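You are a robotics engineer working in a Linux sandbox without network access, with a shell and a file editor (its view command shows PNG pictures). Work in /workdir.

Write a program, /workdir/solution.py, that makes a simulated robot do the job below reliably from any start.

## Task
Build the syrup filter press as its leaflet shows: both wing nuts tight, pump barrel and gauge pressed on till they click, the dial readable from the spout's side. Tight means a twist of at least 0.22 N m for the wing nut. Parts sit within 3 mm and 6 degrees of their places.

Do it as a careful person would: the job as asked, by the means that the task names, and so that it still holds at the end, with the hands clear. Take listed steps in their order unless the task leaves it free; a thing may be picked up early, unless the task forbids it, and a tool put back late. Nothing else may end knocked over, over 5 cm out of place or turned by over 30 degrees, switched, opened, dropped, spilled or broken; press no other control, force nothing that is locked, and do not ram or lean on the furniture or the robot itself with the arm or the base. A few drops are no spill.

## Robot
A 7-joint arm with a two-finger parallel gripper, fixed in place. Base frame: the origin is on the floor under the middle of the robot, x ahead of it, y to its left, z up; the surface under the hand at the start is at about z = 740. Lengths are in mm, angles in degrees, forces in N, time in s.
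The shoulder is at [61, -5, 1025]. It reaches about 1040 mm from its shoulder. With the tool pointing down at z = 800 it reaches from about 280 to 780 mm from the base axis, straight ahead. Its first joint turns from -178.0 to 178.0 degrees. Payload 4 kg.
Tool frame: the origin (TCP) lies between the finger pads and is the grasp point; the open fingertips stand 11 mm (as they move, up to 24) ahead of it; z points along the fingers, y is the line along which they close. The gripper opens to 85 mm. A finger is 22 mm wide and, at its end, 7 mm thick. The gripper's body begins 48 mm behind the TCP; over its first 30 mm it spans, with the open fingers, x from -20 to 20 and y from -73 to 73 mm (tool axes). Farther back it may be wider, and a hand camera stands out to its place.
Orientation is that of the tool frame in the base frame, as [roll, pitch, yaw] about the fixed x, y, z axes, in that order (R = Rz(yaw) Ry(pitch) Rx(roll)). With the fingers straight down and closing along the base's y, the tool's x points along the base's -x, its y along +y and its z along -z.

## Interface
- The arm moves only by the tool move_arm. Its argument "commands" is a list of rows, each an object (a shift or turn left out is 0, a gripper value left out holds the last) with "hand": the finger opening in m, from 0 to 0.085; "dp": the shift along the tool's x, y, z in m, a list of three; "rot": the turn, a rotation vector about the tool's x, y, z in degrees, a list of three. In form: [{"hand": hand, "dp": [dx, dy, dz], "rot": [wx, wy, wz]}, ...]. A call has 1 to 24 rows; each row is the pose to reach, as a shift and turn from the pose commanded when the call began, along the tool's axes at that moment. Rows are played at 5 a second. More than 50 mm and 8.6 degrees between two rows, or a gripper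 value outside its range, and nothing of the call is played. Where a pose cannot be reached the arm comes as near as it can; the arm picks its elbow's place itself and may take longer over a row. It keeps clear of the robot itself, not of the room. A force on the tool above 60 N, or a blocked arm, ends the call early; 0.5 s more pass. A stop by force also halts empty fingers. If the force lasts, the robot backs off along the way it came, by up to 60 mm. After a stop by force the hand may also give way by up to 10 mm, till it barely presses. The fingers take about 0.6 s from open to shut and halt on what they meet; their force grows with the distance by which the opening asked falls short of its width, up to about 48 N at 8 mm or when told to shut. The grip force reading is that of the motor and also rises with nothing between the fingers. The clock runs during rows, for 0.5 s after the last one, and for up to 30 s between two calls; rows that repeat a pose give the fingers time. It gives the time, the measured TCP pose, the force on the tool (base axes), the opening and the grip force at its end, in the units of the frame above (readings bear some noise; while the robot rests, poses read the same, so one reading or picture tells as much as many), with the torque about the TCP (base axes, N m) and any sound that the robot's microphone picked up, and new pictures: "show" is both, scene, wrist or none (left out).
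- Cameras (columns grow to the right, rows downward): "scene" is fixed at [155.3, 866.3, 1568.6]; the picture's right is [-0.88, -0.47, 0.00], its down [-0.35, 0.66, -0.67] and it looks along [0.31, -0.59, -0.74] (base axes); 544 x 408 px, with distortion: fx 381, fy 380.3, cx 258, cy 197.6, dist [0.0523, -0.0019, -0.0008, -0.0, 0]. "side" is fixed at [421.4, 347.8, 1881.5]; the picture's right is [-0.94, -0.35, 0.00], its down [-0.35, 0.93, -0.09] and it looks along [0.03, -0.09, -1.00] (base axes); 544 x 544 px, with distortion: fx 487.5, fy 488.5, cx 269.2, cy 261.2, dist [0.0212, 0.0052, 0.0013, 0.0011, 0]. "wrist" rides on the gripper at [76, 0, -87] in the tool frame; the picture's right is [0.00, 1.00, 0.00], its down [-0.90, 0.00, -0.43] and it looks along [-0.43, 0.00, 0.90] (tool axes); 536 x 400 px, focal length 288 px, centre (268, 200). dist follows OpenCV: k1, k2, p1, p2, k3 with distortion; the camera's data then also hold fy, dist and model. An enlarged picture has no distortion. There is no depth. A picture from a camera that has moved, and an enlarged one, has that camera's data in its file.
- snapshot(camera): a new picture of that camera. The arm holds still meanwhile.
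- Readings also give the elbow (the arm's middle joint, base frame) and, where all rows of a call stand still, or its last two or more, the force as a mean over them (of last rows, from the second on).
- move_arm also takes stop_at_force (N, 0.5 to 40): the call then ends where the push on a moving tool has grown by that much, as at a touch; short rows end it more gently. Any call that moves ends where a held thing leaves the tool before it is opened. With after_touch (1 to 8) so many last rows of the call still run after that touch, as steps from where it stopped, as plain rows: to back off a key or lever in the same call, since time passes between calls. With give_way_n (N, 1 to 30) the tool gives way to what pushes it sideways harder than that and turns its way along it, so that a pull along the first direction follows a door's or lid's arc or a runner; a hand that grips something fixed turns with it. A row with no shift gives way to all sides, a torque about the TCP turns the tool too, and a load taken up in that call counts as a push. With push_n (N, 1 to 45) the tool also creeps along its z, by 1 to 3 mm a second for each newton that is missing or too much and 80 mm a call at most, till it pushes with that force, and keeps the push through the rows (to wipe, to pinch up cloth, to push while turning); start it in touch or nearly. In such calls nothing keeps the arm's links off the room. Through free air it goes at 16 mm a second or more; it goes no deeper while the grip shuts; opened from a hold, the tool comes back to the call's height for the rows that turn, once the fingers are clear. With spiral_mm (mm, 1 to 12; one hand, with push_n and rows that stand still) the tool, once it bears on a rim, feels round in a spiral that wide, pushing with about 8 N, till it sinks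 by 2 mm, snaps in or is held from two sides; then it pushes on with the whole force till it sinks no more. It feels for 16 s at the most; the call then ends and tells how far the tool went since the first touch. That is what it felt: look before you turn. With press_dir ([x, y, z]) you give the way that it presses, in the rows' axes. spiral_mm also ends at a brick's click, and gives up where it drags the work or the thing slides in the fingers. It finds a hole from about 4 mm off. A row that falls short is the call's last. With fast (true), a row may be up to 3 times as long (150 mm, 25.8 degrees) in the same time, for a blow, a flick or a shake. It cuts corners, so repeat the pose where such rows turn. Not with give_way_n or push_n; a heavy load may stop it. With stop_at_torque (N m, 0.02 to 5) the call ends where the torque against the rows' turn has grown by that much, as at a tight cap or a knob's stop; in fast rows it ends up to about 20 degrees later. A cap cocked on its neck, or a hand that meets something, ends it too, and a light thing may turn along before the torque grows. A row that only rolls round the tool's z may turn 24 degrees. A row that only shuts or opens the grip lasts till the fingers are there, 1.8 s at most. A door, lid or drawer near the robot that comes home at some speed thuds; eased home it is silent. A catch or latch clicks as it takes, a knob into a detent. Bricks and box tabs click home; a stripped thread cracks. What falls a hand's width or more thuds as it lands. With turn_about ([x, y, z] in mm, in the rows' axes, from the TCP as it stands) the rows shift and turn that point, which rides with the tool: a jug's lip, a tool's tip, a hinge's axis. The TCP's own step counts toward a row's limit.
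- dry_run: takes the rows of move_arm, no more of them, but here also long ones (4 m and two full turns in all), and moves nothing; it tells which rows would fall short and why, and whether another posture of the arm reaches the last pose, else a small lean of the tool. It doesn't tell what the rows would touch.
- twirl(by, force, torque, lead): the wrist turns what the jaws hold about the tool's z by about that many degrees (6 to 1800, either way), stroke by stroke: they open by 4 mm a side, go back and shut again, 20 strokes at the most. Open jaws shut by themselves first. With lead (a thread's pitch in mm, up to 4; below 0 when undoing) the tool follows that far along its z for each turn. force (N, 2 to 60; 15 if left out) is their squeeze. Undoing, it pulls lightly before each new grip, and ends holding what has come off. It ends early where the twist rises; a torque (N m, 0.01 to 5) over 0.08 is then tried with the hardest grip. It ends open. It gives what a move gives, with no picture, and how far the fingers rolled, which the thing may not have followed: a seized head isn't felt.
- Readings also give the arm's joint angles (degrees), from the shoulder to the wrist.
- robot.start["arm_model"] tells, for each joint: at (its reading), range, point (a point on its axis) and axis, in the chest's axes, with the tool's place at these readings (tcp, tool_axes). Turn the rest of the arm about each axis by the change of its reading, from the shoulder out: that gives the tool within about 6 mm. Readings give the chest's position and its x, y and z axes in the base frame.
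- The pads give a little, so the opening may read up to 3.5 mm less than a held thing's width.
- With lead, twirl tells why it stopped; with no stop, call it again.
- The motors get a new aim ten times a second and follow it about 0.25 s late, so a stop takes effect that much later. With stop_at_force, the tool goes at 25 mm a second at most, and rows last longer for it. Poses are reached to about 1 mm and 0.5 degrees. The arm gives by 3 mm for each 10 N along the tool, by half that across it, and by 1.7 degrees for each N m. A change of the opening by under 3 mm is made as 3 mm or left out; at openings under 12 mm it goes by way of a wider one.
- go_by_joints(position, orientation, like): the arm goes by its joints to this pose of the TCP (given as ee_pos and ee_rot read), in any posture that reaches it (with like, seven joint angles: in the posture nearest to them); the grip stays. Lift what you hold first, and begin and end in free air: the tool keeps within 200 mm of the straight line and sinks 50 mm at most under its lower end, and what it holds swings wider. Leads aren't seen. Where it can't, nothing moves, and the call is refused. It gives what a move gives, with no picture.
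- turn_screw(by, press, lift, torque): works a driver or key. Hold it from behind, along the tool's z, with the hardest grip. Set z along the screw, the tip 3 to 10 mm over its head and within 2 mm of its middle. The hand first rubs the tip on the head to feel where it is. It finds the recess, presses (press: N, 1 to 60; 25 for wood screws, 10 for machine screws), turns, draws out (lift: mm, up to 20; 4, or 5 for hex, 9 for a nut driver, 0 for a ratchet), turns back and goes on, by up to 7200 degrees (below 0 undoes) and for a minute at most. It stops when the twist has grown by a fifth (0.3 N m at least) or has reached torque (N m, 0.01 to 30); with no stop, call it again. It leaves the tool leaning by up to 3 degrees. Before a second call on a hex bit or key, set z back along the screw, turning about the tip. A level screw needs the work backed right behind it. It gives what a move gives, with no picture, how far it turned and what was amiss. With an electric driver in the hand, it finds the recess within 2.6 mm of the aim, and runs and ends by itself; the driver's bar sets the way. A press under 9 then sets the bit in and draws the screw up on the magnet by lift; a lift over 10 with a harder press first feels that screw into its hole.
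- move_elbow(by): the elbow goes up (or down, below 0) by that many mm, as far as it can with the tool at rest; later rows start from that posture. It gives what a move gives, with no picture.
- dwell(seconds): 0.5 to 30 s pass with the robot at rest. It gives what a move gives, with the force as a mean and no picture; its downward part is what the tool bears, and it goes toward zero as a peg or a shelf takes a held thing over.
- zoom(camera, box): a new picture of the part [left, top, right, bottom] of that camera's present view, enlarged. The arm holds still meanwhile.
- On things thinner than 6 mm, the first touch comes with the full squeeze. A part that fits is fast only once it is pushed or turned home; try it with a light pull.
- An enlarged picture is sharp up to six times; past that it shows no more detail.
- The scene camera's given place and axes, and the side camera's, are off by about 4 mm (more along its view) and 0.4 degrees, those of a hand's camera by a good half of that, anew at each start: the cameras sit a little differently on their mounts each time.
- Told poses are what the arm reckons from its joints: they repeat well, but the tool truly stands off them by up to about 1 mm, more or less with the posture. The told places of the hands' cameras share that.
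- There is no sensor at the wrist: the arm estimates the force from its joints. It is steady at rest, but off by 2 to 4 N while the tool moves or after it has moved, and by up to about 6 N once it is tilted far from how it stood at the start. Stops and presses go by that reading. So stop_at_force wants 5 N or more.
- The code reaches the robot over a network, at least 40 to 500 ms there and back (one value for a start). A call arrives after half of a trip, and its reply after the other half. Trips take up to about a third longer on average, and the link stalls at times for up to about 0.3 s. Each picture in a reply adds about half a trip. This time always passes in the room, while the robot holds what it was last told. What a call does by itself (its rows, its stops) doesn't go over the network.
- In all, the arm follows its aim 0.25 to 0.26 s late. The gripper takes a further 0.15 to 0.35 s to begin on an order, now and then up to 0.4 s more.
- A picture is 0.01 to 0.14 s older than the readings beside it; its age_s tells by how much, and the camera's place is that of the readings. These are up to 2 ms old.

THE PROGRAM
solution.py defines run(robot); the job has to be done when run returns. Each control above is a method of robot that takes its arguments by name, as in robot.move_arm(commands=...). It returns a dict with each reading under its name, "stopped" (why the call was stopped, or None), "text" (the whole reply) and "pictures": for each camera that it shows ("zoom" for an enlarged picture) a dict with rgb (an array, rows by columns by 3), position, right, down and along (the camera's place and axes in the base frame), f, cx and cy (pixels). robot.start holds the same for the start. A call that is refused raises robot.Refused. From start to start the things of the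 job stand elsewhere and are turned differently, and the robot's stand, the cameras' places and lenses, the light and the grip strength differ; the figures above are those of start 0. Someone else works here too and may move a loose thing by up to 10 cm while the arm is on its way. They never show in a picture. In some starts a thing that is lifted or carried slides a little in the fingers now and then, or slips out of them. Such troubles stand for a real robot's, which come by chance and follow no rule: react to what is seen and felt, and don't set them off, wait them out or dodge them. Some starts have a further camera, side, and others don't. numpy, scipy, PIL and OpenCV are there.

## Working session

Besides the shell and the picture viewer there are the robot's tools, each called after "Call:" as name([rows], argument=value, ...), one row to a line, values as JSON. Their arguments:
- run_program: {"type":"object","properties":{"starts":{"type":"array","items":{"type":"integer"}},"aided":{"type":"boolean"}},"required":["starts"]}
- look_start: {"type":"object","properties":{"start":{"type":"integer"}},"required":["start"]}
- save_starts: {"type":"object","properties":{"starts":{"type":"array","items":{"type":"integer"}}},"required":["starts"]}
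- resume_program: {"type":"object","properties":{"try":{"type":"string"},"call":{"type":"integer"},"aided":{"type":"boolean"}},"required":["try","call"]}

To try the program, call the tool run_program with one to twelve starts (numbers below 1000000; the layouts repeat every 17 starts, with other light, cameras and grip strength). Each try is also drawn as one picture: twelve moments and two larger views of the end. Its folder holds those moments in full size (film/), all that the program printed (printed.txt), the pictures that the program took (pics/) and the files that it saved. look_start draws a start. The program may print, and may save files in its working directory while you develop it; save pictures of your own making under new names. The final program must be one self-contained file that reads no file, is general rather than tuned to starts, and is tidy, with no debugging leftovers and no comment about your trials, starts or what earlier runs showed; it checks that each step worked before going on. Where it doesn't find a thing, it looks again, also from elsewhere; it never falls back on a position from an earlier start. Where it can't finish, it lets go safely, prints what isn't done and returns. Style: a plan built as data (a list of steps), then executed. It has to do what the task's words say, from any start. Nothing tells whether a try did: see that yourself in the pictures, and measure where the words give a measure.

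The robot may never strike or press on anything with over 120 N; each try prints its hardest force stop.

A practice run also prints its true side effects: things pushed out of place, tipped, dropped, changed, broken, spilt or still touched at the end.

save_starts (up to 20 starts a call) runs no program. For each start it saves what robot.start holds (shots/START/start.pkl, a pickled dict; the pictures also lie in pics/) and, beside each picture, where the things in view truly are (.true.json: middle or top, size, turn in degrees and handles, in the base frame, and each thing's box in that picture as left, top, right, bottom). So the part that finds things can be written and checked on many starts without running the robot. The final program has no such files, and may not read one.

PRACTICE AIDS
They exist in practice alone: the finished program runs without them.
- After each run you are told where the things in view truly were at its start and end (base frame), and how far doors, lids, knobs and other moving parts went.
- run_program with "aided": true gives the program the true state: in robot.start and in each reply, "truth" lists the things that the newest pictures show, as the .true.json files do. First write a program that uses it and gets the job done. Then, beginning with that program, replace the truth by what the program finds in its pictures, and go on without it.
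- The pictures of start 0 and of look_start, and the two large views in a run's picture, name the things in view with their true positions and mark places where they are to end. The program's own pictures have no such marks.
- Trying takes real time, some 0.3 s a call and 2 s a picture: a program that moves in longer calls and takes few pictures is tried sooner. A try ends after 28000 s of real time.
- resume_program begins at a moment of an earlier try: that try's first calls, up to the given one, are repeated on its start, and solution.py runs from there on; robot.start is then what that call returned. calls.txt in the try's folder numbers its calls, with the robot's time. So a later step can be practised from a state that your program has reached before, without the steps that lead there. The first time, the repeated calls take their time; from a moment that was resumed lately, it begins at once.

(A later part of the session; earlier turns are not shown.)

```bash
cd /workdir; cat src/c_kin.py src/d_pic.py
```

```text
# ---------------------------------------------------------------- the arm's joints

class Chain:
    """Forward and inverse kinematics from the robot's arm model, for many poses at once."""

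    def __init__(self, start):
        model = start["arm_model"]
        chest = pose(start["chest position"], np.transpose(start["chest axes"]))
        self.at = np.array(model["at"])
        self.low, self.high = np.transpose(model["range"])
        self.low[5] = 0.0  # the wrist always bends the same way
        self.points = carry(chest, model["point"])
        self.axes = unit(np.array(model["axis"]) @ chest[:3, :3].T)
        self.tool = chest @ pose(model["tcp"], Rotation.from_matrix(np.transpose(model["tool_axes"])).as_matrix())
        self.foot = self.points[0] * [1, 1, 0]

    def forward(self, joints):
        """Tool poses, and a point and the direction of each joint's axis."""
        joints = np.atleast_2d(joints)
        frames = np.tile(np.eye(4), (len(joints), 1, 1))
        step = frames.copy()
        points, axes = [], []
        for point, axis, turn in zip(self.points, self.axes, np.radians(joints - self.at).T):
            points.append(frames[:, :3, :3] @ point + frames[:, :3, 3])
            axes.append(frames[:, :3, :3] @ axis)
            step[:, :3, :3] = Rotation.from_rotvec(turn[:, None] * axis).as_matrix()
            step[:, :3, 3] = point - step[:, :3, :3] @ point
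            frames = frames @ step
        return frames @ self.tool, np.stack(points, 1), np.stack(axes, 1)

    def solve(self, tools, swivel=0.0):
        """Joint angles with the third joint at swivel, and how far each set is from its limits."""
        tools = np.reshape(tools, (-1, 4, 4))
        wrists = tools[:, :3, 3] - 310 * tools[:, :3, 2] - self.foot
        bearing = np.degrees(np.arctan2(wrists[:, 1], wrists[:, 0]))
        joints = np.tile([0.0, 35, swivel, 85, 0, 60, 0], (len(tools), 1))
        joints[:, 0] = bearing + 0.7 * swivel
        joints[:, 6] = np.degrees(np.arctan2(tools[:, 1, 1], tools[:, 0, 1])) + 90 - bearing
        free = [0, 1, 3, 4, 5, 6]
        for _ in range(40):
            reached, points, axes = self.forward(joints)
            turn = Rotation.from_matrix(tools[:, :3, :3] @ reached[:, :3, :3].transpose(0, 2, 1)).as_rotvec()
            miss = np.hstack([(tools - reached)[:, :3, 3] / 300, turn])
            if np.abs(miss).max() < 2e-4:
                break
            levers = np.cross(axes, reached[:, None, :3, 3] - points) / 300
            slopes = np.concatenate([levers, axes], 2)[:, free]
            normal = slopes @ slopes.transpose(0, 2, 1) + 1e-3 * np.eye(6)
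            step = np.degrees(np.linalg.solve(normal, slopes @ miss[..., None])[..., 0])
            joints[:, free] += step / np.maximum(1, np.abs(step).max(1, keepdims=True) / 25)
            joints[:, 3] = np.maximum(joints[:, 3], 3)
            flipped = joints[:, 5] < 0
            joints[flipped, 4:] = joints[flipped, 4:] * [1, -1, 1] + [180, 0, 180]
        joints = wrap(joints)
        margin = np.minimum(joints - self.low, self.high - joints).min(1)
        return joints, np.where(length(miss) < 0.005, margin, -99.0)


# ---------------------------------------------------------------- pictures

# Each colour's range of: brightness, red against green, and blue against green; as logarithms, beside the table's.
COLOURS = {"white": ((0.12, -0.38, 0.32), (2.0, -0.12, 0.68)), "paper": ((-3.0, -0.8, 0.24), (2.0, -0.13, 0.75)),
           "pale": ((-0.3, -0.38, 0.25), (2.0, -0.1, 0.68)), "grey": ((-0.8, -0.38, 0.28), (0.85, -0.1, 0.68)),
           "dial": ((-0.8, -0.38, 0.32), (2.0, -0.12, 0.68)), "steel": ((-1.0, -0.38, 0.26), (2.0, -0.08, 0.68)),
           "black": ((-3.0, -0.42, 0.3), (0.0, -0.1, 0.75)), "green": ((-2.0, -0.78, 0.15), (0.8, -0.42, 0.5)),
           "red": ((-3.0, 0.4, -0.1), (0.5, 3.0, 0.8)), "brass": ((-2.0, -0.6, -3.0), (1.0, 0.3, -0.12)),
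           "wood": ((-1.0, -0.18, 0.08), (0.8, 0.04, 0.3)), "bare": ((-1.5, -0.2, -0.17), (1.2, 0.14, 0.32))}
LIGHT = {"white", "pale", "grey", "dial"}
NEUTRAL = LIGHT | {"steel", "black"}
USUAL_BRIGHTNESS = 4.9
EMPTY, HIDDEN, PLAIN = 100, 101, 102


class Picture:
    """A picture of the hand camera. Its screens, as (shape, frame, slack), are the hand and other things in the way."""

    def __init__(self, data, camera, hand=()):
        self.rgb, self.f = data["rgb"], data["f"]
        self.centre, self.size = np.array([data["cx"], data["cy"]]) - 0.5, np.array(self.rgb.shape[1::-1])
        self.camera, self.hand, self.screens = camera, list(hand), list(hand)
        red, green, blue = cv2.split(cv2.GaussianBlur(self.rgb.astype(np.float32), (0, 0), 0.8))
        total = red + green + blue + 60
        self.tones = cv2.merge([np.log(total), 4 * (red - green) / total, 2 * (red + green - 2 * blue) / total])
        self.hues = np.log(cv2.merge([green + 6, (red + 6) / (green + 6), (blue + 6) / (green + 6)]))
        self.foreign = np.ones_like(red)  # 1 at or next to anything that is not wood
        self.glare = np.zeros(red.shape, bool)

    def balance(self, table):
        """Refers the hues to the table's colour, and to the brightness that wood has in this picture."""
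        self.hues[..., 1:] -= table
        wood = np.abs(self.hues[..., 1]) + np.abs(self.hues[..., 2] - 0.05) < 0.2
        self.hues[..., 0] -= np.percentile(self.hues[wood, 0], 60) if wood.mean() > 0.03 else USUAL_BRIGHTNESS
        self.foreign = cv2.dilate(np.float32(~self.coloured("bare")), np.ones((7, 7)))
        self.glare = self.glare_on_brass()

    def glare_on_brass(self):
        """The overexposed patches that have brass around them."""
        count, patches = cv2.connectedComponents(np.uint8(self.rgb[..., :2].min(2) > 232))
        inner, outer = (cv2.dilate(np.float32(patches), np.ones((size, size))).astype(int) for size in (3, 7))
        around = outer * (inner == 0)
        brass = np.bincount(around.ravel(), self.coloured("brass").ravel(), count)
        return (brass > 0.3 * np.bincount(around.ravel(), minlength=count))[inner] & (inner > 0)

    def project(self, points):
        local = carry(inverse(self.camera), points)
        return self.centre + self.f * local[..., :2] / np.maximum(local[..., 2:], 1), local[..., 2]

    def ground(self, pixels, level):
        """Where the lines of sight through the pixels meet this level."""
        rays = np.c_[(pixels - self.centre) / self.f, np.ones(len(pixels))] @ self.camera[:3, :3].T
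        return self.camera[:3, 3] + rays * (level - self.camera[2, 3]) / np.minimum(rays[:, 2:], -0.05)

    def coloured(self, colour):
        found = cv2.inRange(self.hues, *COLOURS[colour]) > 0
        return found | self.glare if colour == "brass" else found

    def paint(self, canvas, points, value):
        """Fills the convex outline of the points."""
        pixels, depth = self.project(points)
        if (depth > 10).any():
            cv2.fillConvexPoly(canvas, cv2.convexHull(np.rint(pixels[depth > 10]).astype(np.int32)), value)

    def drawing(self, shape, frame):
        """Per pixel: the number in COLOURS of the shape's colour there, or one of EMPTY, HIDDEN and PLAIN."""
        canvas, numbers = np.full(self.rgb.shape[:2], EMPTY, np.uint8), {name: n for n, name in enumerate(COLOURS)}
        eye = carry(inverse(frame), self.camera[:3, 3])
        solids = sorted(shape.solids, key=lambda solid: -abs(solid.hull_points[:, 2].mean() - eye[2]))
        own = [(carry(frame, solid.hull_points), numbers.get(solid.colour, PLAIN)) for solid in solids]
        others = [(carry(place, solid.hull_points), HIDDEN) for other, place, _ in self.screens for solid in other.solids]
        heights = [points[:, 2].mean() for points, _ in own + others]
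        for number in np.argsort(sorted(heights[:len(own)]) + heights[len(own):], kind="stable"):
            self.paint(canvas, *(own + others)[number])
        marked = canvas.copy()
        for colour, outline, side in shape.marks:
            if side * (eye[2] - outline[0, 2]) > 0:
                self.paint(marked, carry(frame, outline), numbers.get(colour, PLAIN))
        return np.where(canvas == HIDDEN, canvas, marked)

    def evidence(self, colour):
        """1 where the picture has the colour, -1 where it has not, and 0 where a known thing may account for it."""
        mimics = {None, "paper", colour} | (NEUTRAL if colour in NEUTRAL else set())
        known = np.zeros(self.rgb.shape[:2], np.uint8)
        for shape, frame, _ in self.screens:
            for solid in shape.solids:
                if solid.colour in mimics:
                    self.paint(known, carry(frame, solid.hull_points), 1)
        result = (2 * self.coloured(colour) - 1).astype(np.float32) * (1 - cv2.dilate(known, np.ones((7, 7))))
        result[[0, -1]] = result[:, [0, -1]] = 0
        return result

    def shows(self, points):
        """Which points are inside the picture and not behind a screen."""
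        pixels, _ = self.project(points)
        shown = np.all((pixels > 3) & (pixels < self.size - 4), axis=1)
        for shape, frame, slack in self.screens:
            back = inverse(frame)
            shown[shown] = ~shape.hides(carry(back, self.camera[:3, 3]), carry(back, points[shown]), slack)
        return shown


def sample(image, pixels):
    pixels = pixels.astype(np.float32)
    return cv2.remap(image, pixels[..., 0], pixels[..., 1], cv2.INTER_LINEAR, borderMode=cv2.BORDER_REPLICATE)


# ---------------------------------------------------------------- fitting a shape to the edges in pictures

def nudge(step):
    return pose(step[:3]) @ spin(*step[3:])


def search_lines(shape, frame, picture, offsets):
    """Across each visible edge point: the point, the way across, the strength of the edges met, and the most to expect."""
    points, directions, plainness = shape.outline(carry(inverse(frame), picture.camera[:3, 3]))
    points, directions = carry(frame, points), directions @ frame[:3, :3].T
    sight = unit(points - picture.camera[:3, 3])
    across = np.cross(sight, directions)
    usable = picture.shows(points) & (length(across) > 0.25)
    if not usable.any():
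        return np.zeros((0, 3)), np.zeros((0, 3)), np.zeros((0, len(offsets))), np.zeros((0, 1))
    points, across, sight, plainness = points[usable], unit(across[usable]), sight[usable], plainness[usable, None]
    pixels, depth = picture.project(points[:, None] + offsets[:, None] * across[:, None])
    tangent = unit(picture.project(points + np.cross(across, sight))[0] - picture.project(points)[0])[:, None]
    normal = tangent[..., ::-1] * [1, -1]
    change = sum(sample(picture.tones, pixels + along * tangent + normal)
                 - sample(picture.tones, pixels + along * tangent - normal) for along in (-1.5, 0, 1.5)) / 3
    strength = length(change)
    peak = np.zeros(strength.shape, bool)
    peak[:, 1:-1] = (strength[:, 1:-1] >= strength[:, :-2]) & (strength[:, 1:-1] > strength[:, 2:])
    plausible = 0.25 + 0.75 * sample(picture.foreign, pixels) if shape.unlike_wood else 1
    return points, across, peak * plausible * plainness * strength ** 2 / (strength ** 2 + 0.08 ** 2), plainness


def nearest_peaks(strength, offsets, width):
    """For each place on each line: the edge that draws it most, and how strongly."""
    order = np.argsort(-strength, axis=1)[:, :8]
    places, weights = offsets[order], np.take_along_axis(strength, order, 1)
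    pull = weights[:, None] * np.exp(-0.5 * ((offsets[:, None] - places[:, None]) / width) ** 2)
    best = pull.argmax(2)
    return np.take_along_axis(places, best, 1), pull.max(2)


def fit(shape, guess, pictures, doubt, axes=np.eye(4), reach=6.0):
    """The pose near guess whose edges best meet those in the pictures, and the share of edges met.

    doubt is how far the guess may be off: three shifts and three turns in the given axes.
    """
    doubt = np.maximum(doubt, 1e-3)
    pivot = pose(carry(guess, shape.middle), axes[:3, :3])
    random = np.random.default_rng(0)
    moved, frame, quality = np.zeros(6), guess, 0.0
    fine = max(0.25, 0.7 * min(length(pivot[:3, 3] - picture.camera[:3, 3]) / picture.f for picture in pictures))
    for span, starts, scatter in ((reach, 60, 1.0), (reach / 2, 30, 0.4), (5 * fine, 1, 0), (4 * fine, 1, 0)):
        span = max(span, 4 * fine)
        offsets = np.linspace(-span, span, 81)
        found = [search_lines(shape, frame, picture, offsets) for picture in pictures]
        points, across, strength, expected = map(np.vstack, zip(*found))
        if len(points) < 15:
            return frame, 0.0
        levers = points - pivot[:3, 3] - axes[:3, :3] @ moved[:3]
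        slopes = np.hstack([across @ axes[:3, :3], np.radians(np.cross(levers, across) @ axes[:3, :3])])
        steps = random.normal(size=(starts, 6)) * doubt * scatter
        steps[0] = 0
        lines = np.arange(len(points))
        for width in np.geomspace(max(span / 5, fine), max(span / 20, fine), 3):
            places, pull = nearest_peaks(strength, offsets, width)
            stiffness = 8 * (width / doubt) ** 2
            for _ in range(5):
                spot = np.clip(np.rint((steps @ slopes.T + span) * 40 / span).astype(int), 0, 80)
                weights = pull[lines, spot]
                normal = (weights[:, None] * slopes.T) @ slopes + np.diag(stiffness)
                aim = (weights * places[lines, spot]) @ slopes - stiffness * moved
                steps = np.linalg.solve(normal, aim[..., None])[..., 0]
        best = np.argmax(weights.sum(1) - 4 * (((moved + steps) / doubt) ** 2).sum(1))
        moved, quality = moved + steps[best], weights[best].sum() / expected.sum()
        frame = pivot @ nudge(moved) @ inverse(pivot) @ guess
    return frame, quality
```

```bash
cd /workdir; cat src/e_find.py
```

```text
# ---------------------------------------------------------------- finding a thing in pictures

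UPRIGHT, LYING, ON_END, OVERTURNED, ABOUT = np.eye(4), spin(x=90), spin(y=90), spin(x=180), spin(z=180)
PLATE_ATTITUDES = [UPRIGHT, spin(y=25), spin(y=55), spin(x=35), spin(x=65), LYING]
ATTITUDES = {"pad": PLATE_ATTITUDES, "frame": PLATE_ATTITUDES, "waffle": PLATE_ATTITUDES,
             "head": [*PLATE_ATTITUDES, ON_END],
             "nut": [UPRIGHT, LYING, LYING @ spin(z=20), LYING @ spin(z=-20), spin(x=118), OVERTURNED, spin(y=53)],
             "gauge": [spin(x=tilt) for tilt in (0, 28, 56, 90, 120, 150, 180)],
             "barrel": [spin(x=tilt) for tilt in (0, 45, 70, 90, 110, 135, 180)],
             "plunger": [spin(x=tilt) for tilt in (0, 45, 70, 90, 110, 180)]}
# How much of a thing has to show for it to be fully believed, where that is less than usual.
MOSTLY_HIDDEN = {"plunger": 0.45, "leaflet": 0.4, "pad tray": 0.4, "plate tray": 0.4}
# The turns that leave a thing looking nearly the same.
TWINS = {"stand": [ABOUT], "head": [ABOUT, shift(z=15) @ OVERTURNED, shift(z=15) @ OVERTURNED @ ABOUT]}


def table_hue(pictures):
    """The colour of the table top, which is the yellowest large surface in view."""
    hues = np.vstack([picture.hues[::4, ::4, 1:].reshape(-1, 2) for picture in pictures])
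    return np.median(hues[(hues[:, 1] < -0.38) & (hues[:, 0] < 0.35)], axis=0)


def level_axes(frame):
    """Axes with z up and x along the thing's own x, or across its axis if it lies on its side."""
    x = frame[:3, 0] if abs(frame[2, 2]) > 0.85 else np.cross(frame[:3, 2], UP)
    return spin(z=heading(x))


def agreement(shape, frame, pictures):
    """Two shares: of the shape's pixels that have the right colour, and of bare wood around it."""
    right, drawn, bare, around = 30, 60, 1, 1
    for picture in pictures:
        drawing = picture.drawing(shape, frame)
        inner = cv2.erode(drawing, np.ones((3, 3))) == cv2.dilate(drawing, np.ones((3, 3)))
        for number, colour in enumerate(COLOURS):
            pixels = inner & (drawing == number)
            if pixels.any():
                credit = np.float32(picture.coloured(colour))
                if colour in LIGHT:  # it may lie in a shadow or catch the light
                    credit = np.maximum(credit, 0.65 * picture.coloured("steel"))
                elif colour == "steel":  # an upright side mirrors the table
                    credit = np.maximum(credit, 0.9 * abs(frame[2, 2]))
                right += cv2.dilate(credit, np.ones((3, 3)))[pixels].sum()
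                drawn += pixels.sum()
        own = np.uint8((drawing != EMPTY) & (drawing != HIDDEN))
        band = (cv2.dilate(own, np.ones((21, 21))) > cv2.dilate(own, np.ones((7, 7)))) & (drawing == EMPTY)
        bare, around = bare + picture.coloured("bare")[band].sum(), around + band.sum()
    return right / drawn, bare / around


def share_shown(shape, frame, pictures):
    """How much of the shape, its underside apart, shows in one picture or another."""
    points = carry(frame, shape.skin(20))
    points = points[points[:, 2] > points[:, 2].min() + 4]
    return np.mean(np.any([picture.shows(points) for picture in pictures], axis=0))


def dial_up(frame, picture):
    """The gauge's pose turned about its axis as its red needle shows, if that does show."""
    turns = np.arange(0, 360, 1.0)
    spokes = np.array([ring(radius, 29.2, count=360) for radius in np.arange(5, 11.5, 0.5)])
    redness = sample(picture.hues, picture.project(carry(frame, spokes))[0])[..., 1]
    redness = np.median(redness - np.median(redness), axis=0)
    offsets = wrap(turns - turns[redness.argmax()])
    weights = np.maximum(0, redness - redness.max() / 3) * (np.abs(offsets) < 20)
    if redness.max() > 0.12 and angle(frame[:3, 2], picture.camera[:3, 3] - frame[:3, 3]) < 65:
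        return frame @ spin(z=turns[redness.argmax()] + np.average(offsets, weights=weights) - NEEDLE)
    return frame


def tray_guesses(plates):
    """The tray poses that put the most of these plates into its slots."""
    if not plates:
        return np.zeros((0, 4, 4))
    frames = np.array([pose([*plate.middle[:2], TABLE]) @ spin(z=heading(plate.frame[:3, 0]) + turn) @ shift(slot, 42)
                       for plate in plates for turn in (90, -90) for slot in (-132, -44, 44, 132)])
    corners = frames[:, :2] @ np.array([[170, 130, 0, 1], [-170, 130, 0, 1]]).T
    same = np.abs(corners[:, None] - corners).max((2, 3)) < 25
    distinct = ~np.tril(same, -1).any(1)
    return frames[distinct & (same.sum(1) >= same.sum(1).max() - 1)]


class Search:
    """Looks for one kind of thing: first by its colours, then by its edges."""

    def __init__(self, kind, shape, pictures, relief):
        self.kind, self.shape, self.pictures, self.relief = kind, shape, pictures, relief
        self.random, self.evidence = np.random.default_rng(0), {}
        for picture in pictures:
            maps = {colour: picture.evidence(colour) for colour in self.shape.patches()}
            floor = np.minimum(0, np.max(list(maps.values()), axis=0))  # one of its colours may hide another
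            for colour, (_, normals) in self.shape.patches().items():
                blur = 0.4 * np.sqrt(length(normals).mean()) / self.pixel_size(picture)
                evidence = np.maximum(maps[colour], floor)
                if colour == "steel":  # it may mirror any colour
                    evidence = np.maximum(evidence, -0.15)
                self.evidence[picture, colour] = cv2.GaussianBlur(evidence, (0, 0), blur)

    def pixel_size(self, picture):
        return (picture.camera[2, 3] - TABLE) / picture.f

    def near(self, place):
        """The pictures that may show a thing at this place."""
        return [picture for picture in self.pictures
                if np.all(np.abs(picture.project(place)[0] - picture.size / 2)
                          < picture.size / 2 + self.shape.radius / self.pixel_size(picture))]

    def blobs(self, allowed):
        """Patches of the thing's colours of about the right size, as (colour, picture, pixel, place)."""
        found = []
        for (picture, colour), evidence in self.evidence.items():
            _, _, stats, middles = cv2.connectedComponentsWithStats(np.uint8(evidence > 0.2))
            normals = self.shape.patches()[colour][1]
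            expected = np.array([length(normals).sum() / 4, 1 + normals[:, 2].clip(0).sum()])  # on average; from above
            sizes = stats[1:, [cv2.CC_STAT_AREA]] * self.pixel_size(picture) ** 2 / expected
            found += [(np.abs(np.log(size)).min(), colour, picture, pixel, place)
                      for size, pixel, place in zip(sizes, middles[1:], picture.ground(middles[1:], TABLE + 20))
                      if size[0] > 0.08 and size.min() < 6 and allowed(place)]
        kept = []
        for _, colour, *blob in sorted(found, key=lambda blob: blob[0]):
            others = [other[3] for other in kept if other[0] == colour]
            if len(others) < 12 and all(length(other - blob[2]) > 0.4 * self.shape.radius for other in others):
                kept.append((colour, *blob))
        return kept

    def explained(self, frames, pictures):
        """For each pose, the number of pixels in the right colour, less that in a wrong one."""
        total = np.zeros(len(frames))
        for picture in pictures:
            local = (inverse(picture.camera) @ frames).astype(np.float32)
            eyes = -np.einsum("nij,ni->nj", local[:, :3, :3], local[:, :3, 3])
            column, row = picture.centre.tolist()
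            for colour, (points, normals) in self.shape.patches().items():
                x, y, z = (local[:, :3, :3] @ points.T + local[:, :3, 3:]).transpose(1, 0, 2)
                scale = np.float32(picture.f) / np.maximum(z, 20)
                areas = np.maximum(0, eyes @ normals.T - (points * normals).sum(1)) * scale * scale * scale / picture.f
                values = cv2.remap(self.evidence[picture, colour], column + scale * x, row + scale * y, cv2.INTER_LINEAR)
                total += np.einsum("ij,ij->i", areas, values)
        return total

    def likeness(self, frame, pictures):
        colours, bare = agreement(self.shape, frame, pictures)
        shown = share_shown(self.shape, frame, pictures) / MOSTLY_HIDDEN.get(self.kind, 0.8)
        return colours ** 3 * min(1, shown) ** 2 * min(1, 1.25 * bare)

    def likeliest(self, frames, count):
        return list(frames[np.argsort(-self.explained(frames, self.pictures))[:count]]) if len(frames) else []

    def floors(self, picture, pixel):
        """The levels on which a thing at this pixel may lie: the table or a tray, and whatever else is behind it."""
        if self.kind not in ATTITUDES:
            return [TABLE]
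        levels = TABLE + np.arange(124, 20, -4)
        behind = [level for level in levels if self.relief.height(picture.ground(pixel[None], level))[0] >= level]
        return [TABLE + 8, *behind[:1]]

    def rough(self, colour, picture, pixel, attitude, floor, pictures):
        """The best pose in this attitude with that colour near the pixel, by colours alone, and what it explains."""
        shape, random = self.shape, self.random
        points, normals = shape.patches()[colour]
        centred = attitude @ pose(-np.average(points, 0, np.maximum(1e-6, normals @ attitude[2, :3])))
        height = floor - carry(centred, shape.corners)[:, 2].min()
        best = np.array([[*picture.ground(pixel[None], height)[0, :2], 0.0]])
        for count, stray, turn in ((300, 0.2, 360), (160, 0.2, 20), (120, 0.1, 10), (80, 0.05, 5), (60, 0.02, 2)):
            trials = best[random.integers(len(best), size=count)]
            trials = np.vstack([best, trials + random.normal(size=(count, 3)) * [*[stray * shape.radius] * 2, turn]])
            frames = np.tile(np.eye(4), (len(trials), 1, 1))
            frames[:, :3, :3] = Rotation.from_euler("z", trials[:, 2:], degrees=True).as_matrix()
            frames[:, :3, 3] = np.c_[trials[:, :2], np.full(len(trials), height)]
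            areas = self.explained(frames @ centred, pictures)
            order = np.argsort(-areas)
            best = trials[order[:count // 20]]
        return frames[order[0]] @ centred, areas[order[0]]

    def guesses(self, allowed):
        """Rough poses that the colours suggest, the most promising first."""
        found = []
        for colour, picture, pixel, place in self.blobs(allowed):
            pictures = self.near(place)
            tries = [self.rough(colour, picture, pixel, attitude, floor, pictures)
                     for floor in self.floors(picture, pixel) for attitude in ATTITUDES.get(self.kind, [UPRIGHT])]
            most = max(area for _, area in tries)
            found += [(self.likeness(frame, pictures) * area / most, frame) for frame, area in tries
                      if area > 0.6 * most > 0 and allowed(carry(frame, self.shape.middle))]
        found.sort(key=lambda guess: -guess[0])
        return [frame for promise, frame in found[:8] if promise > 0.25 * found[0][0]]

    def sharpened(self, frame):
        """The pose fitted to the edges, after its merit."""
        shape, stray = self.shape, np.clip(self.shape.radius / 15, 2, 8)
        pictures, axes = self.near(carry(frame, shape.middle)), level_axes(frame)
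        if not pictures:
            return 0.0, frame
        doubt = np.array([stray, stray, 6, 6, 6, 6] if self.kind in ATTITUDES else [stray, stray, 0.5, 0.1, 0.1, 3])
        frame = fit(shape, frame, pictures, doubt, axes, reach=2.5 * stray)[0]
        frame = max((frame @ twin for twin in [UPRIGHT, *TWINS.get(self.kind, [])]),
                    key=lambda twin: agreement(shape, twin, pictures)[0])
        frame, edges = fit(shape, frame, pictures, doubt / 2, axes, reach=stray)
        return edges * self.likeness(frame, pictures), frame
```

```bash
cd /workdir; cat src/f_arm.py; cat src/h_hand.py
```

```text
# ---------------------------------------------------------------- the arm

class Arm:
    """The robot's controls, in terms of poses."""

    def __init__(self, robot):
        self.robot, self.reading, self.chain = robot, dict(robot.start), Chain(robot.start)
        self.opening, self.aim, self.hue, self.clicks = self.width, self.tool, None, 0
        first = robot.start["pictures"]["wrist"]
        axes = Rotation.from_matrix(np.transpose([first["right"], first["down"], first["along"]])).as_matrix()
        self.view = Picture(first, pose(first["position"], axes))
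        self.mount = inverse(self.tool) @ self.view.camera

    @property
    def tool(self):
        return pose(self.reading["ee_pos"], Rotation.from_euler("xyz", self.reading["ee_rot"], degrees=True).as_matrix())

    @property
    def width(self):
        return float(np.clip(self.reading["width"], 0, 85))

    @property
    def joints(self):
        return np.array(self.reading["joint angles"])

    @property
    def force(self):
        return np.array(self.reading["contact_force"])

    def call(self, control, **arguments):
        reply = getattr(self.robot, control)(**arguments)
        self.reading.update(reply)
        self.clicks += any(word in str(reply.get("heard")) for word in ("snap", "click"))
        if control != "zoom":
            self.aim = self.tool
        return reply

    def rows(self, steps, **options):
        """Plays poses given in the present tool frame; returns why the arm stopped early, if it did."""
        commands = [{"hand": self.opening / 1000, "dp": list(step[:3, 3] / 1000), "rot": list(turn_of(step))}
                    for step in steps]
        return self.call("move_arm", commands=commands, **options)["stopped"]

    def move(self, *poses, stride=40.0, rest=2, **options):
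        """Goes through the poses in straight lines; returns why the arm stopped early, if it did.

        Half of what the last move missed by is made up for.
        """
        path = [between(self.aim, self.tool, 0.5)]
        for goal in poses:
            last = path[-1]
            count = int(max(length((goal - last)[:3, 3]) / stride, length(turn_of(inverse(last) @ goal)) / 8)) + 1
            path += [between(last, goal, (row + 1) / count) for row in range(count)]
        path += [path[-1]] * rest
        for first in range(0, len(path) - 1, 24):
            stopped = self.rows(inverse(path[first]) @ np.array(path[first + 1:first + 25]), **options)
            if stopped:
                return stopped
        self.aim = path[-1]
        return None

    def grip(self, opening):
        self.opening = float(np.clip(opening, 0, 85))
        self.rows([np.eye(4)])

    def push(self, force, **options):
        """Presses along the tool with that force for a second."""
        return self.call("move_arm", commands=[{"hand": self.opening / 1000}] * 5, push_n=force, **options)

    def swing(self, joints):
        """Goes to these joint angles along a straight line in joint space."""
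        start = self.joints
        pieces = int(abs(joints[0] - start[0]) / 60) + 1
        for aim in np.linspace(start, joints, pieces + 1)[1:]:
            path = self.chain.forward(np.linspace(self.joints, aim, 9))[0]
            orientation = Rotation.from_matrix(path[-1, :3, :3]).as_euler("xyz", degrees=True)
            try:
                stopped = self.call("go_by_joints", position=list(path[-1, :3, 3]), orientation=list(orientation),
                                    like=list(aim))["stopped"]
            except self.robot.Refused:
                stopped = self.move(*path[1:])
            if stopped:
                raise Trouble(f"the arm was stopped on its way: {stopped}")

    def snap(self, points, load=()):
        """An enlarged picture that takes in these points."""
        self.view.camera = self.tool @ self.mount
        size = self.view.size
        pixels = np.clip(self.view.project(points)[0], 0, size)
        low, high = pixels.min(0) - 14, pixels.max(0) + 14
        half = np.clip(((high - low) / size).max(), 1 / 6, 1) * size / 2
        middle = np.clip((low + high) / 2, half, size - half)
        return self.zoom(np.r_[middle - half, middle + half], load)

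    def zoom(self, box, load=()):
        data = self.call("zoom", camera="wrist", box=[float(side) for side in box])["pictures"]["zoom"]
        width = round(self.width)
        picture = Picture(data, self.tool @ self.mount,
                          [(fingers(width), self.tool, 1.0), (hand(width, True), self.tool, 2.0), *load])
        if self.hue is not None:
            picture.balance(self.hue)
        return picture

    def calibrate(self):
        """Finds how the camera sits on its mount from where it sees the open fingers."""
        pads = finger_pads(85.2)
        pictures = [self.snap(carry(self.tool, solid.corners)) for solid in pads.solids[2:]]
        for picture in pictures:
            picture.screens = []
        seen, quality = fit(pads, self.tool, pictures, [4, 4, 4, 1.5, 1.5, 1.5], self.tool, reach=10)
        if quality > 0.7:
            self.mount = inverse(seen) @ pictures[0].camera
        return quality > 0.7


# ---------------------------------------------------------------- handling parts

# The bearings from which the table is surveyed, first and later on, and the two views taken from each.
SURVEYS = [(-48, -24, 0, 24, 48, 72, 94), (-60, -36, -12, 12, 36, 60, 84)]
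SURVEY_VIEWS = [(120, 0, 416, 221), (135, 185, 401, 383.5)]


def above(tool, height):
    """The tool pose drawn back from a grip, upward and square to the closing line."""
    return pose(height * unit(UP - tool[:3, 1] * tool[2, 1])) @ tool


class Handler:
    """Looks at, takes, carries and sets down the things on the table."""

    def __init__(self, robot):
        self.arm, self.scene = Arm(robot), Scene()
        self.held = self.pinch = self.in_hand = self.origin = None

    # moving

    def go(self, *poses, **options):
        stopped = self.arm.move(*poses, **options)
        if stopped:
            raise Trouble(f"the arm was stopped: {stopped}")

    def rise(self):
        """Draws the hand straight up into free air; returns why it stopped early, if it did."""
        height = np.clip(TABLE + 170 - carry(self.arm.tool, self.body())[:, 2].min(), 20, 170)
        return self.arm.move(shift(z=height) @ self.arm.tool, stride=5, stop_at_force=20)

    def body(self):
        """Points all over the hand and its load, in the tool frame."""
        width = round(max(self.arm.width, self.arm.opening))
        load = [carry(self.in_hand, self.held.shape.skin(8))] if self.held else []
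        return np.vstack([hand(width).skin(12), fingers(width).skin(8), *load])

    def raised(self, tool, level):
        """The pose lifted till the hand is above the level, drawn in where it would be out of reach; and its joints."""
        tool = shift(z=max(0, level - carry(tool, self.body())[:, 2].min())) @ tool
        inward = unit((self.arm.chain.foot - tool[:3, 3]) * [1, 1, 0])
        options = np.array([pose(step * inward) @ tool for step in (0, 20, 40, 70, 110)])
        joints, cost = strain(self.arm.chain, options)
        best = np.argmin(cost + np.arange(len(options)))
        return (options[best], joints[best]) if np.isfinite(cost[best]) else (None, None)

    def travel(self, goal):
        """Takes the hand and its load to the goal, over everything in between."""
        arm, relief, body = self.arm, self.scene.relief(), self.body()
        distance, turn = apart(arm.tool, goal)
        shares = np.linspace(0, 1, 25)
        straight = np.array([between(arm.tool, goal, share) for share in shares])
        joints, margin = arm.chain.solve(straight)
        smooth = margin[1:].min() > 2 and np.abs(np.diff([arm.joints, *joints], axis=0)).max() < 60
        clearance = np.minimum(3 + 0.4 * distance * np.minimum(shares, 1 - shares), 20)
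        if distance < 400 and turn < 35 and smooth and np.all(relief.gap(straight, body, coarse=True) > clearance):
            return self.go(goal)
        for level in TABLE + np.array([150, 190, 230, 280, 330]):
            (lifted, first), (_, last) = self.raised(arm.tool, level), self.raised(goal, level)
            if first is None:
                lifted, first = arm.tool, arm.joints
            if last is not None and relief.gap(arm.chain.forward(np.linspace(first, last, 60))[0], body, True).min() > 10:
                self.go(lifted, rest=0)
                arm.swing(last)
                return self.go(goal)
        raise Trouble("there is no free way for the arm")

    def easiest(self, tools, costs, sides):
        """Of the tool poses, the one that is easiest to reach when shifted by these sides; returns it so shifted."""
        arm, relief, body = self.arm, self.scene.relief(), self.body()
        for side in sides:
            shifted = np.array(tools) @ shift(y=side)
            costs = costs + strain(arm.chain, shifted, arm.joints)[1] / len(sides)
            costs[relief.gap(shifted, body, coarse=True) < 8] = np.inf
        if np.isinf(costs.min()):
            raise Trouble("the arm cannot get there")
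        return sorted((tools[costs.argmin()] @ shift(y=side) for side in sides), key=lambda tool: apart(tool, arm.tool)[0])

    # looking

    def load(self):
        """The held thing as a screen in pictures."""
        return [(self.held.shape, self.arm.tool @ self.in_hand, 1.5)] if self.held else []

    def snap(self, thing, margin=6.0):
        corners = thing.corners
        return self.arm.snap(corners + margin * unit(corners - thing.middle), self.load())

    def survey(self, bearings):
        """Sweeps the table from high up and takes stock."""
        arm, pictures = self.arm, []
        if heading(arm.tool[:3, 3]) > np.mean(bearings):
            bearings = bearings[::-1]
        for bearing in bearings:
            self.travel(pose(arm.chain.foot) @ spin(z=bearing) @ downward((560, 0, TABLE + 430), 0, 20))
            pictures += [arm.zoom(box, self.load()) for box in SURVEY_VIEWS]
        if arm.hue is None:
            arm.hue = table_hue(pictures)
            for picture in pictures:
                picture.balance(arm.hue)
        self.scene.take_stock(pictures, (0.45, 0.3, 0.1))
        keep_all(pictures, self.scene)

    def inspect(self, thing, elsewhere):
        """Looks for the thing at its last place from two points close by; returns a picture if it is there.

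        With a load in the hand, the two points lie far enough apart to see past that.
        """
        scene, arm = self.scene, self.arm
        distance = 100 + thing.shape.radius / 2 + (80 if thing.state == MISSING or self.held else 0)
        spread = 190 if self.held else 40
        yaws, leans, extras = np.reshape(np.meshgrid(np.arange(0, 360, 30), (0, 20, -20), (0, 60)), (3, -1))
        views = [downward(thing.middle, yaw, lean) @ shift(z=-distance - extra) for yaw, lean, extra in zip(yaws, leans, extras)]
        alike = np.array([apart(view, arm.tool)[1] < 80 for view in views])
        if not self.held:
            arm.opening = 85
        wides, close_ups = [], []
        for view in self.easiest(views, slant_cost(leans) + extras / 20 + 4 * elsewhere * alike, (-spread, spread)):
            self.travel(view)
            wides.append(arm.zoom([0, 0, *arm.view.size], self.load()))
            if not close_ups or thing.state == MISSING:
                scene.take_stock(wides, (0.4, 0.25), reach=250)
            close_ups.append(self.snap(thing, 12))
        found = scene.search(thing, close_ups, 0.25, reach=40 + thing.shape.radius)
        keep(close_ups[0], thing.shape, thing.frame)
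        keep(close_ups[1], thing.shape, thing.frame)
        if not found:
            thing.state = MISSING
            thing.mirages.append(thing.middle)
        elif length(thing.middle - carry(views[0], (0, 0, distance))) < 50 or not thing.is_part:
            scene.measure_around(thing, wides)
            return close_ups[-1]
        return None

    def locate(self, thing):
        """Finds the thing, wherever it is by now; returns a picture of it from close by."""
        for bearings in (*SURVEYS[::-1], None):
            for count in range(3 if thing.frame is not None else 0):
                picture = self.inspect(thing, count > 0 and thing.state == MISSING)
                if picture:
                    return picture
            if bearings:
                self.survey(bearings)
        raise Trouble(f"the {thing.kind} was not found")

    def measure_held(self):
        """Measures how the held thing sits in the fingers, in which it may have slid."""
        thing, tool = self.held, self.arm.tool
        thing.frame = tool @ self.in_hand
        pictures = [self.arm.snap(thing.corners + 10 * unit(thing.corners - thing.middle))]
        self.scene.screen(pictures, thing)
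        pivot = shift(z=fingertip(self.pinch.width) - 6)
        slid = [tool @ pivot @ spin(y=turn) @ inverse(pivot) @ self.in_hand for turn in (0, -12, 12, -25, 25)]
        frame, _ = refit(thing, slid, pictures, [4, 2, 4, 2, 6, 2], tool, reach=10)
        frame, merit = refit(thing, [frame], pictures, [2, 1, 2, 1, 3, 1], tool)
        log("held", thing.kind, merit, (inverse(tool) @ frame - self.in_hand)[:3, 3], turn_of(inverse(tool) @ frame @ inverse(self.in_hand)))
        keep(pictures[0], thing.shape, frame)
        if merit > 0.2:
            thing.frame, self.in_hand = frame, inverse(tool) @ frame
        return merit > 0.2

    # taking and setting down

    def attitudes(self, thing):
        """Sets of attitudes in which to set the thing down, the most useful first, and whether each needs a firm grip.

        A nut that is let go at a slight tilt tips onto its foot.
        """
        if thing.tilt < 30:
            return [([UPRIGHT], False)]
        upright = [spin(x=-22), spin(x=22)] if thing.kind == "nut" else [UPRIGHT]
        halfway = ON_END if thing.kind in PLATES else LYING
        turned_half = [([halfway, halfway @ ABOUT], True)] if thing.tilt > 105 else []
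        return [(upright, True), *turned_half, ([pose(turn=thing.frame[:3, :3])], False)]

    def plan_grip(self, thing, seats, absent=()):
        """A grip in which the thing can go to one of its seats, or else to a place where it is easier to take."""
        relief = self.scene.relief(thing, *absent)
        sunk = -relief.gap(thing.frame, thing.shape.corners)[0]
        if 0 < sunk < 3:  # it cannot lie deeper than what bears it
            thing.frame = shift(z=sunk) @ thing.frame
        grip = choose_grip(self.arm, relief, thing, seats, seating=True) if thing.tilt < 30 else None
        for attitudes, firm in self.attitudes(thing):
            grip = grip or choose_grip(self.arm, relief, thing, self.scene.resting(thing, attitudes), firm=firm)
        return grip

    def choose_goal(self, goals, seating=False):
        """The best of these poses for the held thing, or None."""
        end, _ = cheapest_end(self.arm.chain, self.scene.relief(), self.pinch, goals @ inverse(self.in_hand),
                              self.arm.joints, 0.0, seating)
        return None if end is None else goals[end]

    def take(self, thing, picture, seats=()):
        """Grips and lifts the thing that the picture shows; returns False if there is no room for that."""
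        arm, pictures = self.arm, [picture]
        for height, doubt in ((95, [3, 3, 3, 3, 3, 4]), (LIFT, [2, 2, 0.7, 1, 1, 3])):
            grip = self.plan_grip(thing, seats)
            if grip is None:
                return False
            pinch, hold = grip
            log("grip", thing.kind, pinch.width, pinch.firm, "slant", angle((thing.frame @ hold)[:3, 2], -UP), hold[:3, 3])
            arm.opening = pinch.width + pinch.stroke
            self.travel(above(thing.frame @ hold, height))
            pictures.append(self.snap(thing))
            self.scene.measure(thing, pictures, doubt)
            pictures.clear()
        tool = thing.frame @ hold
        room = self.scene.relief(thing).gap(tool, fingers(pinch.width, pinch.stroke).skin(3))[0]
        deepest = shift(z=-room - 0.5) @ tool if room < 2.5 else tool  # near the floor, the fingers go right down to it
        self.go(above(tool, 18))
        thing.failed.append(pinch)
        stopped = arm.move(above(tool, 7), stride=4, stop_at_force=10) or arm.move(deepest, stride=3, stop_at_force=8)
        log("at grip", why(stopped), (inverse(tool) @ arm.tool)[:3, 3], arm.force, "room", room)
        if (arm.tool - tool)[2, 3] > 3:
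            raise Trouble(f"the fingers met something on their way to the {thing.kind}")
        arm.grip(pinch.width - 9)
        log("gripped", arm.width, arm.reading["finger_force"], arm.force)
        if abs(arm.width - pinch.width + 1) > 4:
            arm.grip(pinch.width + pinch.stroke)
            raise Trouble(f"the fingers missed the {thing.kind}")
        thing.failed, thing.visited, thing.mirages = [], [], []
        self.held, self.pinch, self.origin = thing, pinch, thing.frame
        self.in_hand, thing.state = inverse(arm.tool) @ thing.frame, HELD
        self.go(above(arm.tool, LIFT), stride=12)
        self.measure_held()
        return True

    def clear_beside(self, thing):
        """Takes up a loose part that keeps the fingers from the thing; returns whether there is one."""
        others = [other for other in self.scene.neighbours(thing, 80) if other.is_part]
        for absent in (*([other] for other in others), others):
            if absent and self.plan_grip(thing, (), absent):
                for other in absent:
                    if self.plan_grip(other, ()) and self.take(other, self.locate(other)):
                        return True
        return False

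    def push_clear(self, thing):
        """Pushes the thing with the shut fingers toward where there is room to take it."""
        arm, relief = self.arm, self.scene.relief(thing)
        for cost, way, distance in pushes(arm, self.scene, thing):
            path = push_path(arm.chain, relief, thing, way, distance)
            if path is not None:
                break
        else:
            thing.failed.clear()
            raise Trouble(f"there is no room to take the {thing.kind}")
        log("push", thing.kind, cost, way, distance, "from", path[0, :3, 3], "slant", angle(path[0, :3, 2], -UP))
        thing.visited += [thing.middle, thing.middle + distance * way]
        arm.opening = 0
        self.travel(shift(z=thing.corners[:, 2].max() + 45 - path[0, 2, 3]) @ path[0])
        self.go(shift(z=15) @ path[0], stride=10, stop_at_force=12)
        stopped = arm.move(path[0], stride=3, stop_at_force=8)
        log("push down", why(stopped), (arm.tool - path[0])[:3, 3], arm.force)
        if apart(arm.tool, path[0])[0] < 4:
            stopped = arm.move(path[1], stride=4, stop_at_force=12)
            log("pushed", why(stopped), (arm.tool - path[-1])[:3, 3], arm.force)
            thing.frame = settled(relief, thing, pose(max(0, (arm.tool - path[0])[:3, 3] @ way - 6) * way) @ thing.frame)
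            arm.move(pose(2 * UP - 3 * way) @ arm.tool)
        self.rise()

    def bring(self, frame, **options):
        """Moves the held thing straight to this pose; returns why the arm stopped early, if it did."""
        stopped = self.arm.move(frame @ inverse(self.in_hand), **options)
        self.held.frame = self.arm.tool @ self.in_hand
        if self.arm.width < self.arm.opening + 3:
            raise Trouble(f"the {self.held.kind} slipped out of the fingers")
        return stopped

    def let_go(self, state=LOOSE):
        self.held.frame, self.held.state = self.arm.tool @ self.in_hand, state
        self.held = None
        self.arm.grip(self.pinch.width + self.pinch.stroke)

    def resting_places(self):
        """Sets of poses in which to set the held thing down; those in which it can be taken firmly come first."""
        thing, relief = self.held, self.scene.relief()
        for attitudes, firm in self.attitudes(thing):
            if self.pinch.firm or not firm:
                frames = self.scene.resting(thing, attitudes)
                yield frames[[bool(choose_grip(self.arm, relief, Thing(thing.kind, frame), frame[None])) for frame in frames]]
                yield frames

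    def set_down(self):
        """Puts the held thing at a free spot, upright if that can be done, or else back where it came from."""
        thing = self.held
        goal = next((goal for goal in map(self.choose_goal, self.resting_places()) if goal is not None), self.origin)
        self.travel(shift(z=LIFT) @ goal @ inverse(self.in_hand))
        self.measure_held()
        if not self.bring(shift(z=10) @ goal, stride=8, stop_at_force=10):
            stopped = self.bring(shift(z=-5) @ goal, stride=2, stop_at_force=5)
            log("down", why(stopped), (self.arm.tool @ self.in_hand - goal)[:3, 3], self.arm.force, "slant", angle(self.arm.tool[:3, 2], -UP))
        self.let_go()
        self.go(above(self.arm.tool, 12), above(self.arm.tool, 60), stride=12)

    def recover(self):
        """After a mishap: takes note of a lost load, and draws the hand up into free air."""
        arm = self.arm
        arm.call("dwell", seconds=1.5)
        if self.held and arm.width < arm.opening + 3:
            self.let_go(MISSING)
        elif not self.held and arm.opening < arm.width - 1:
            arm.grip(arm.width + 10)
        if self.rise() and self.held:
            self.let_go(MISSING)
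            self.rise()
```

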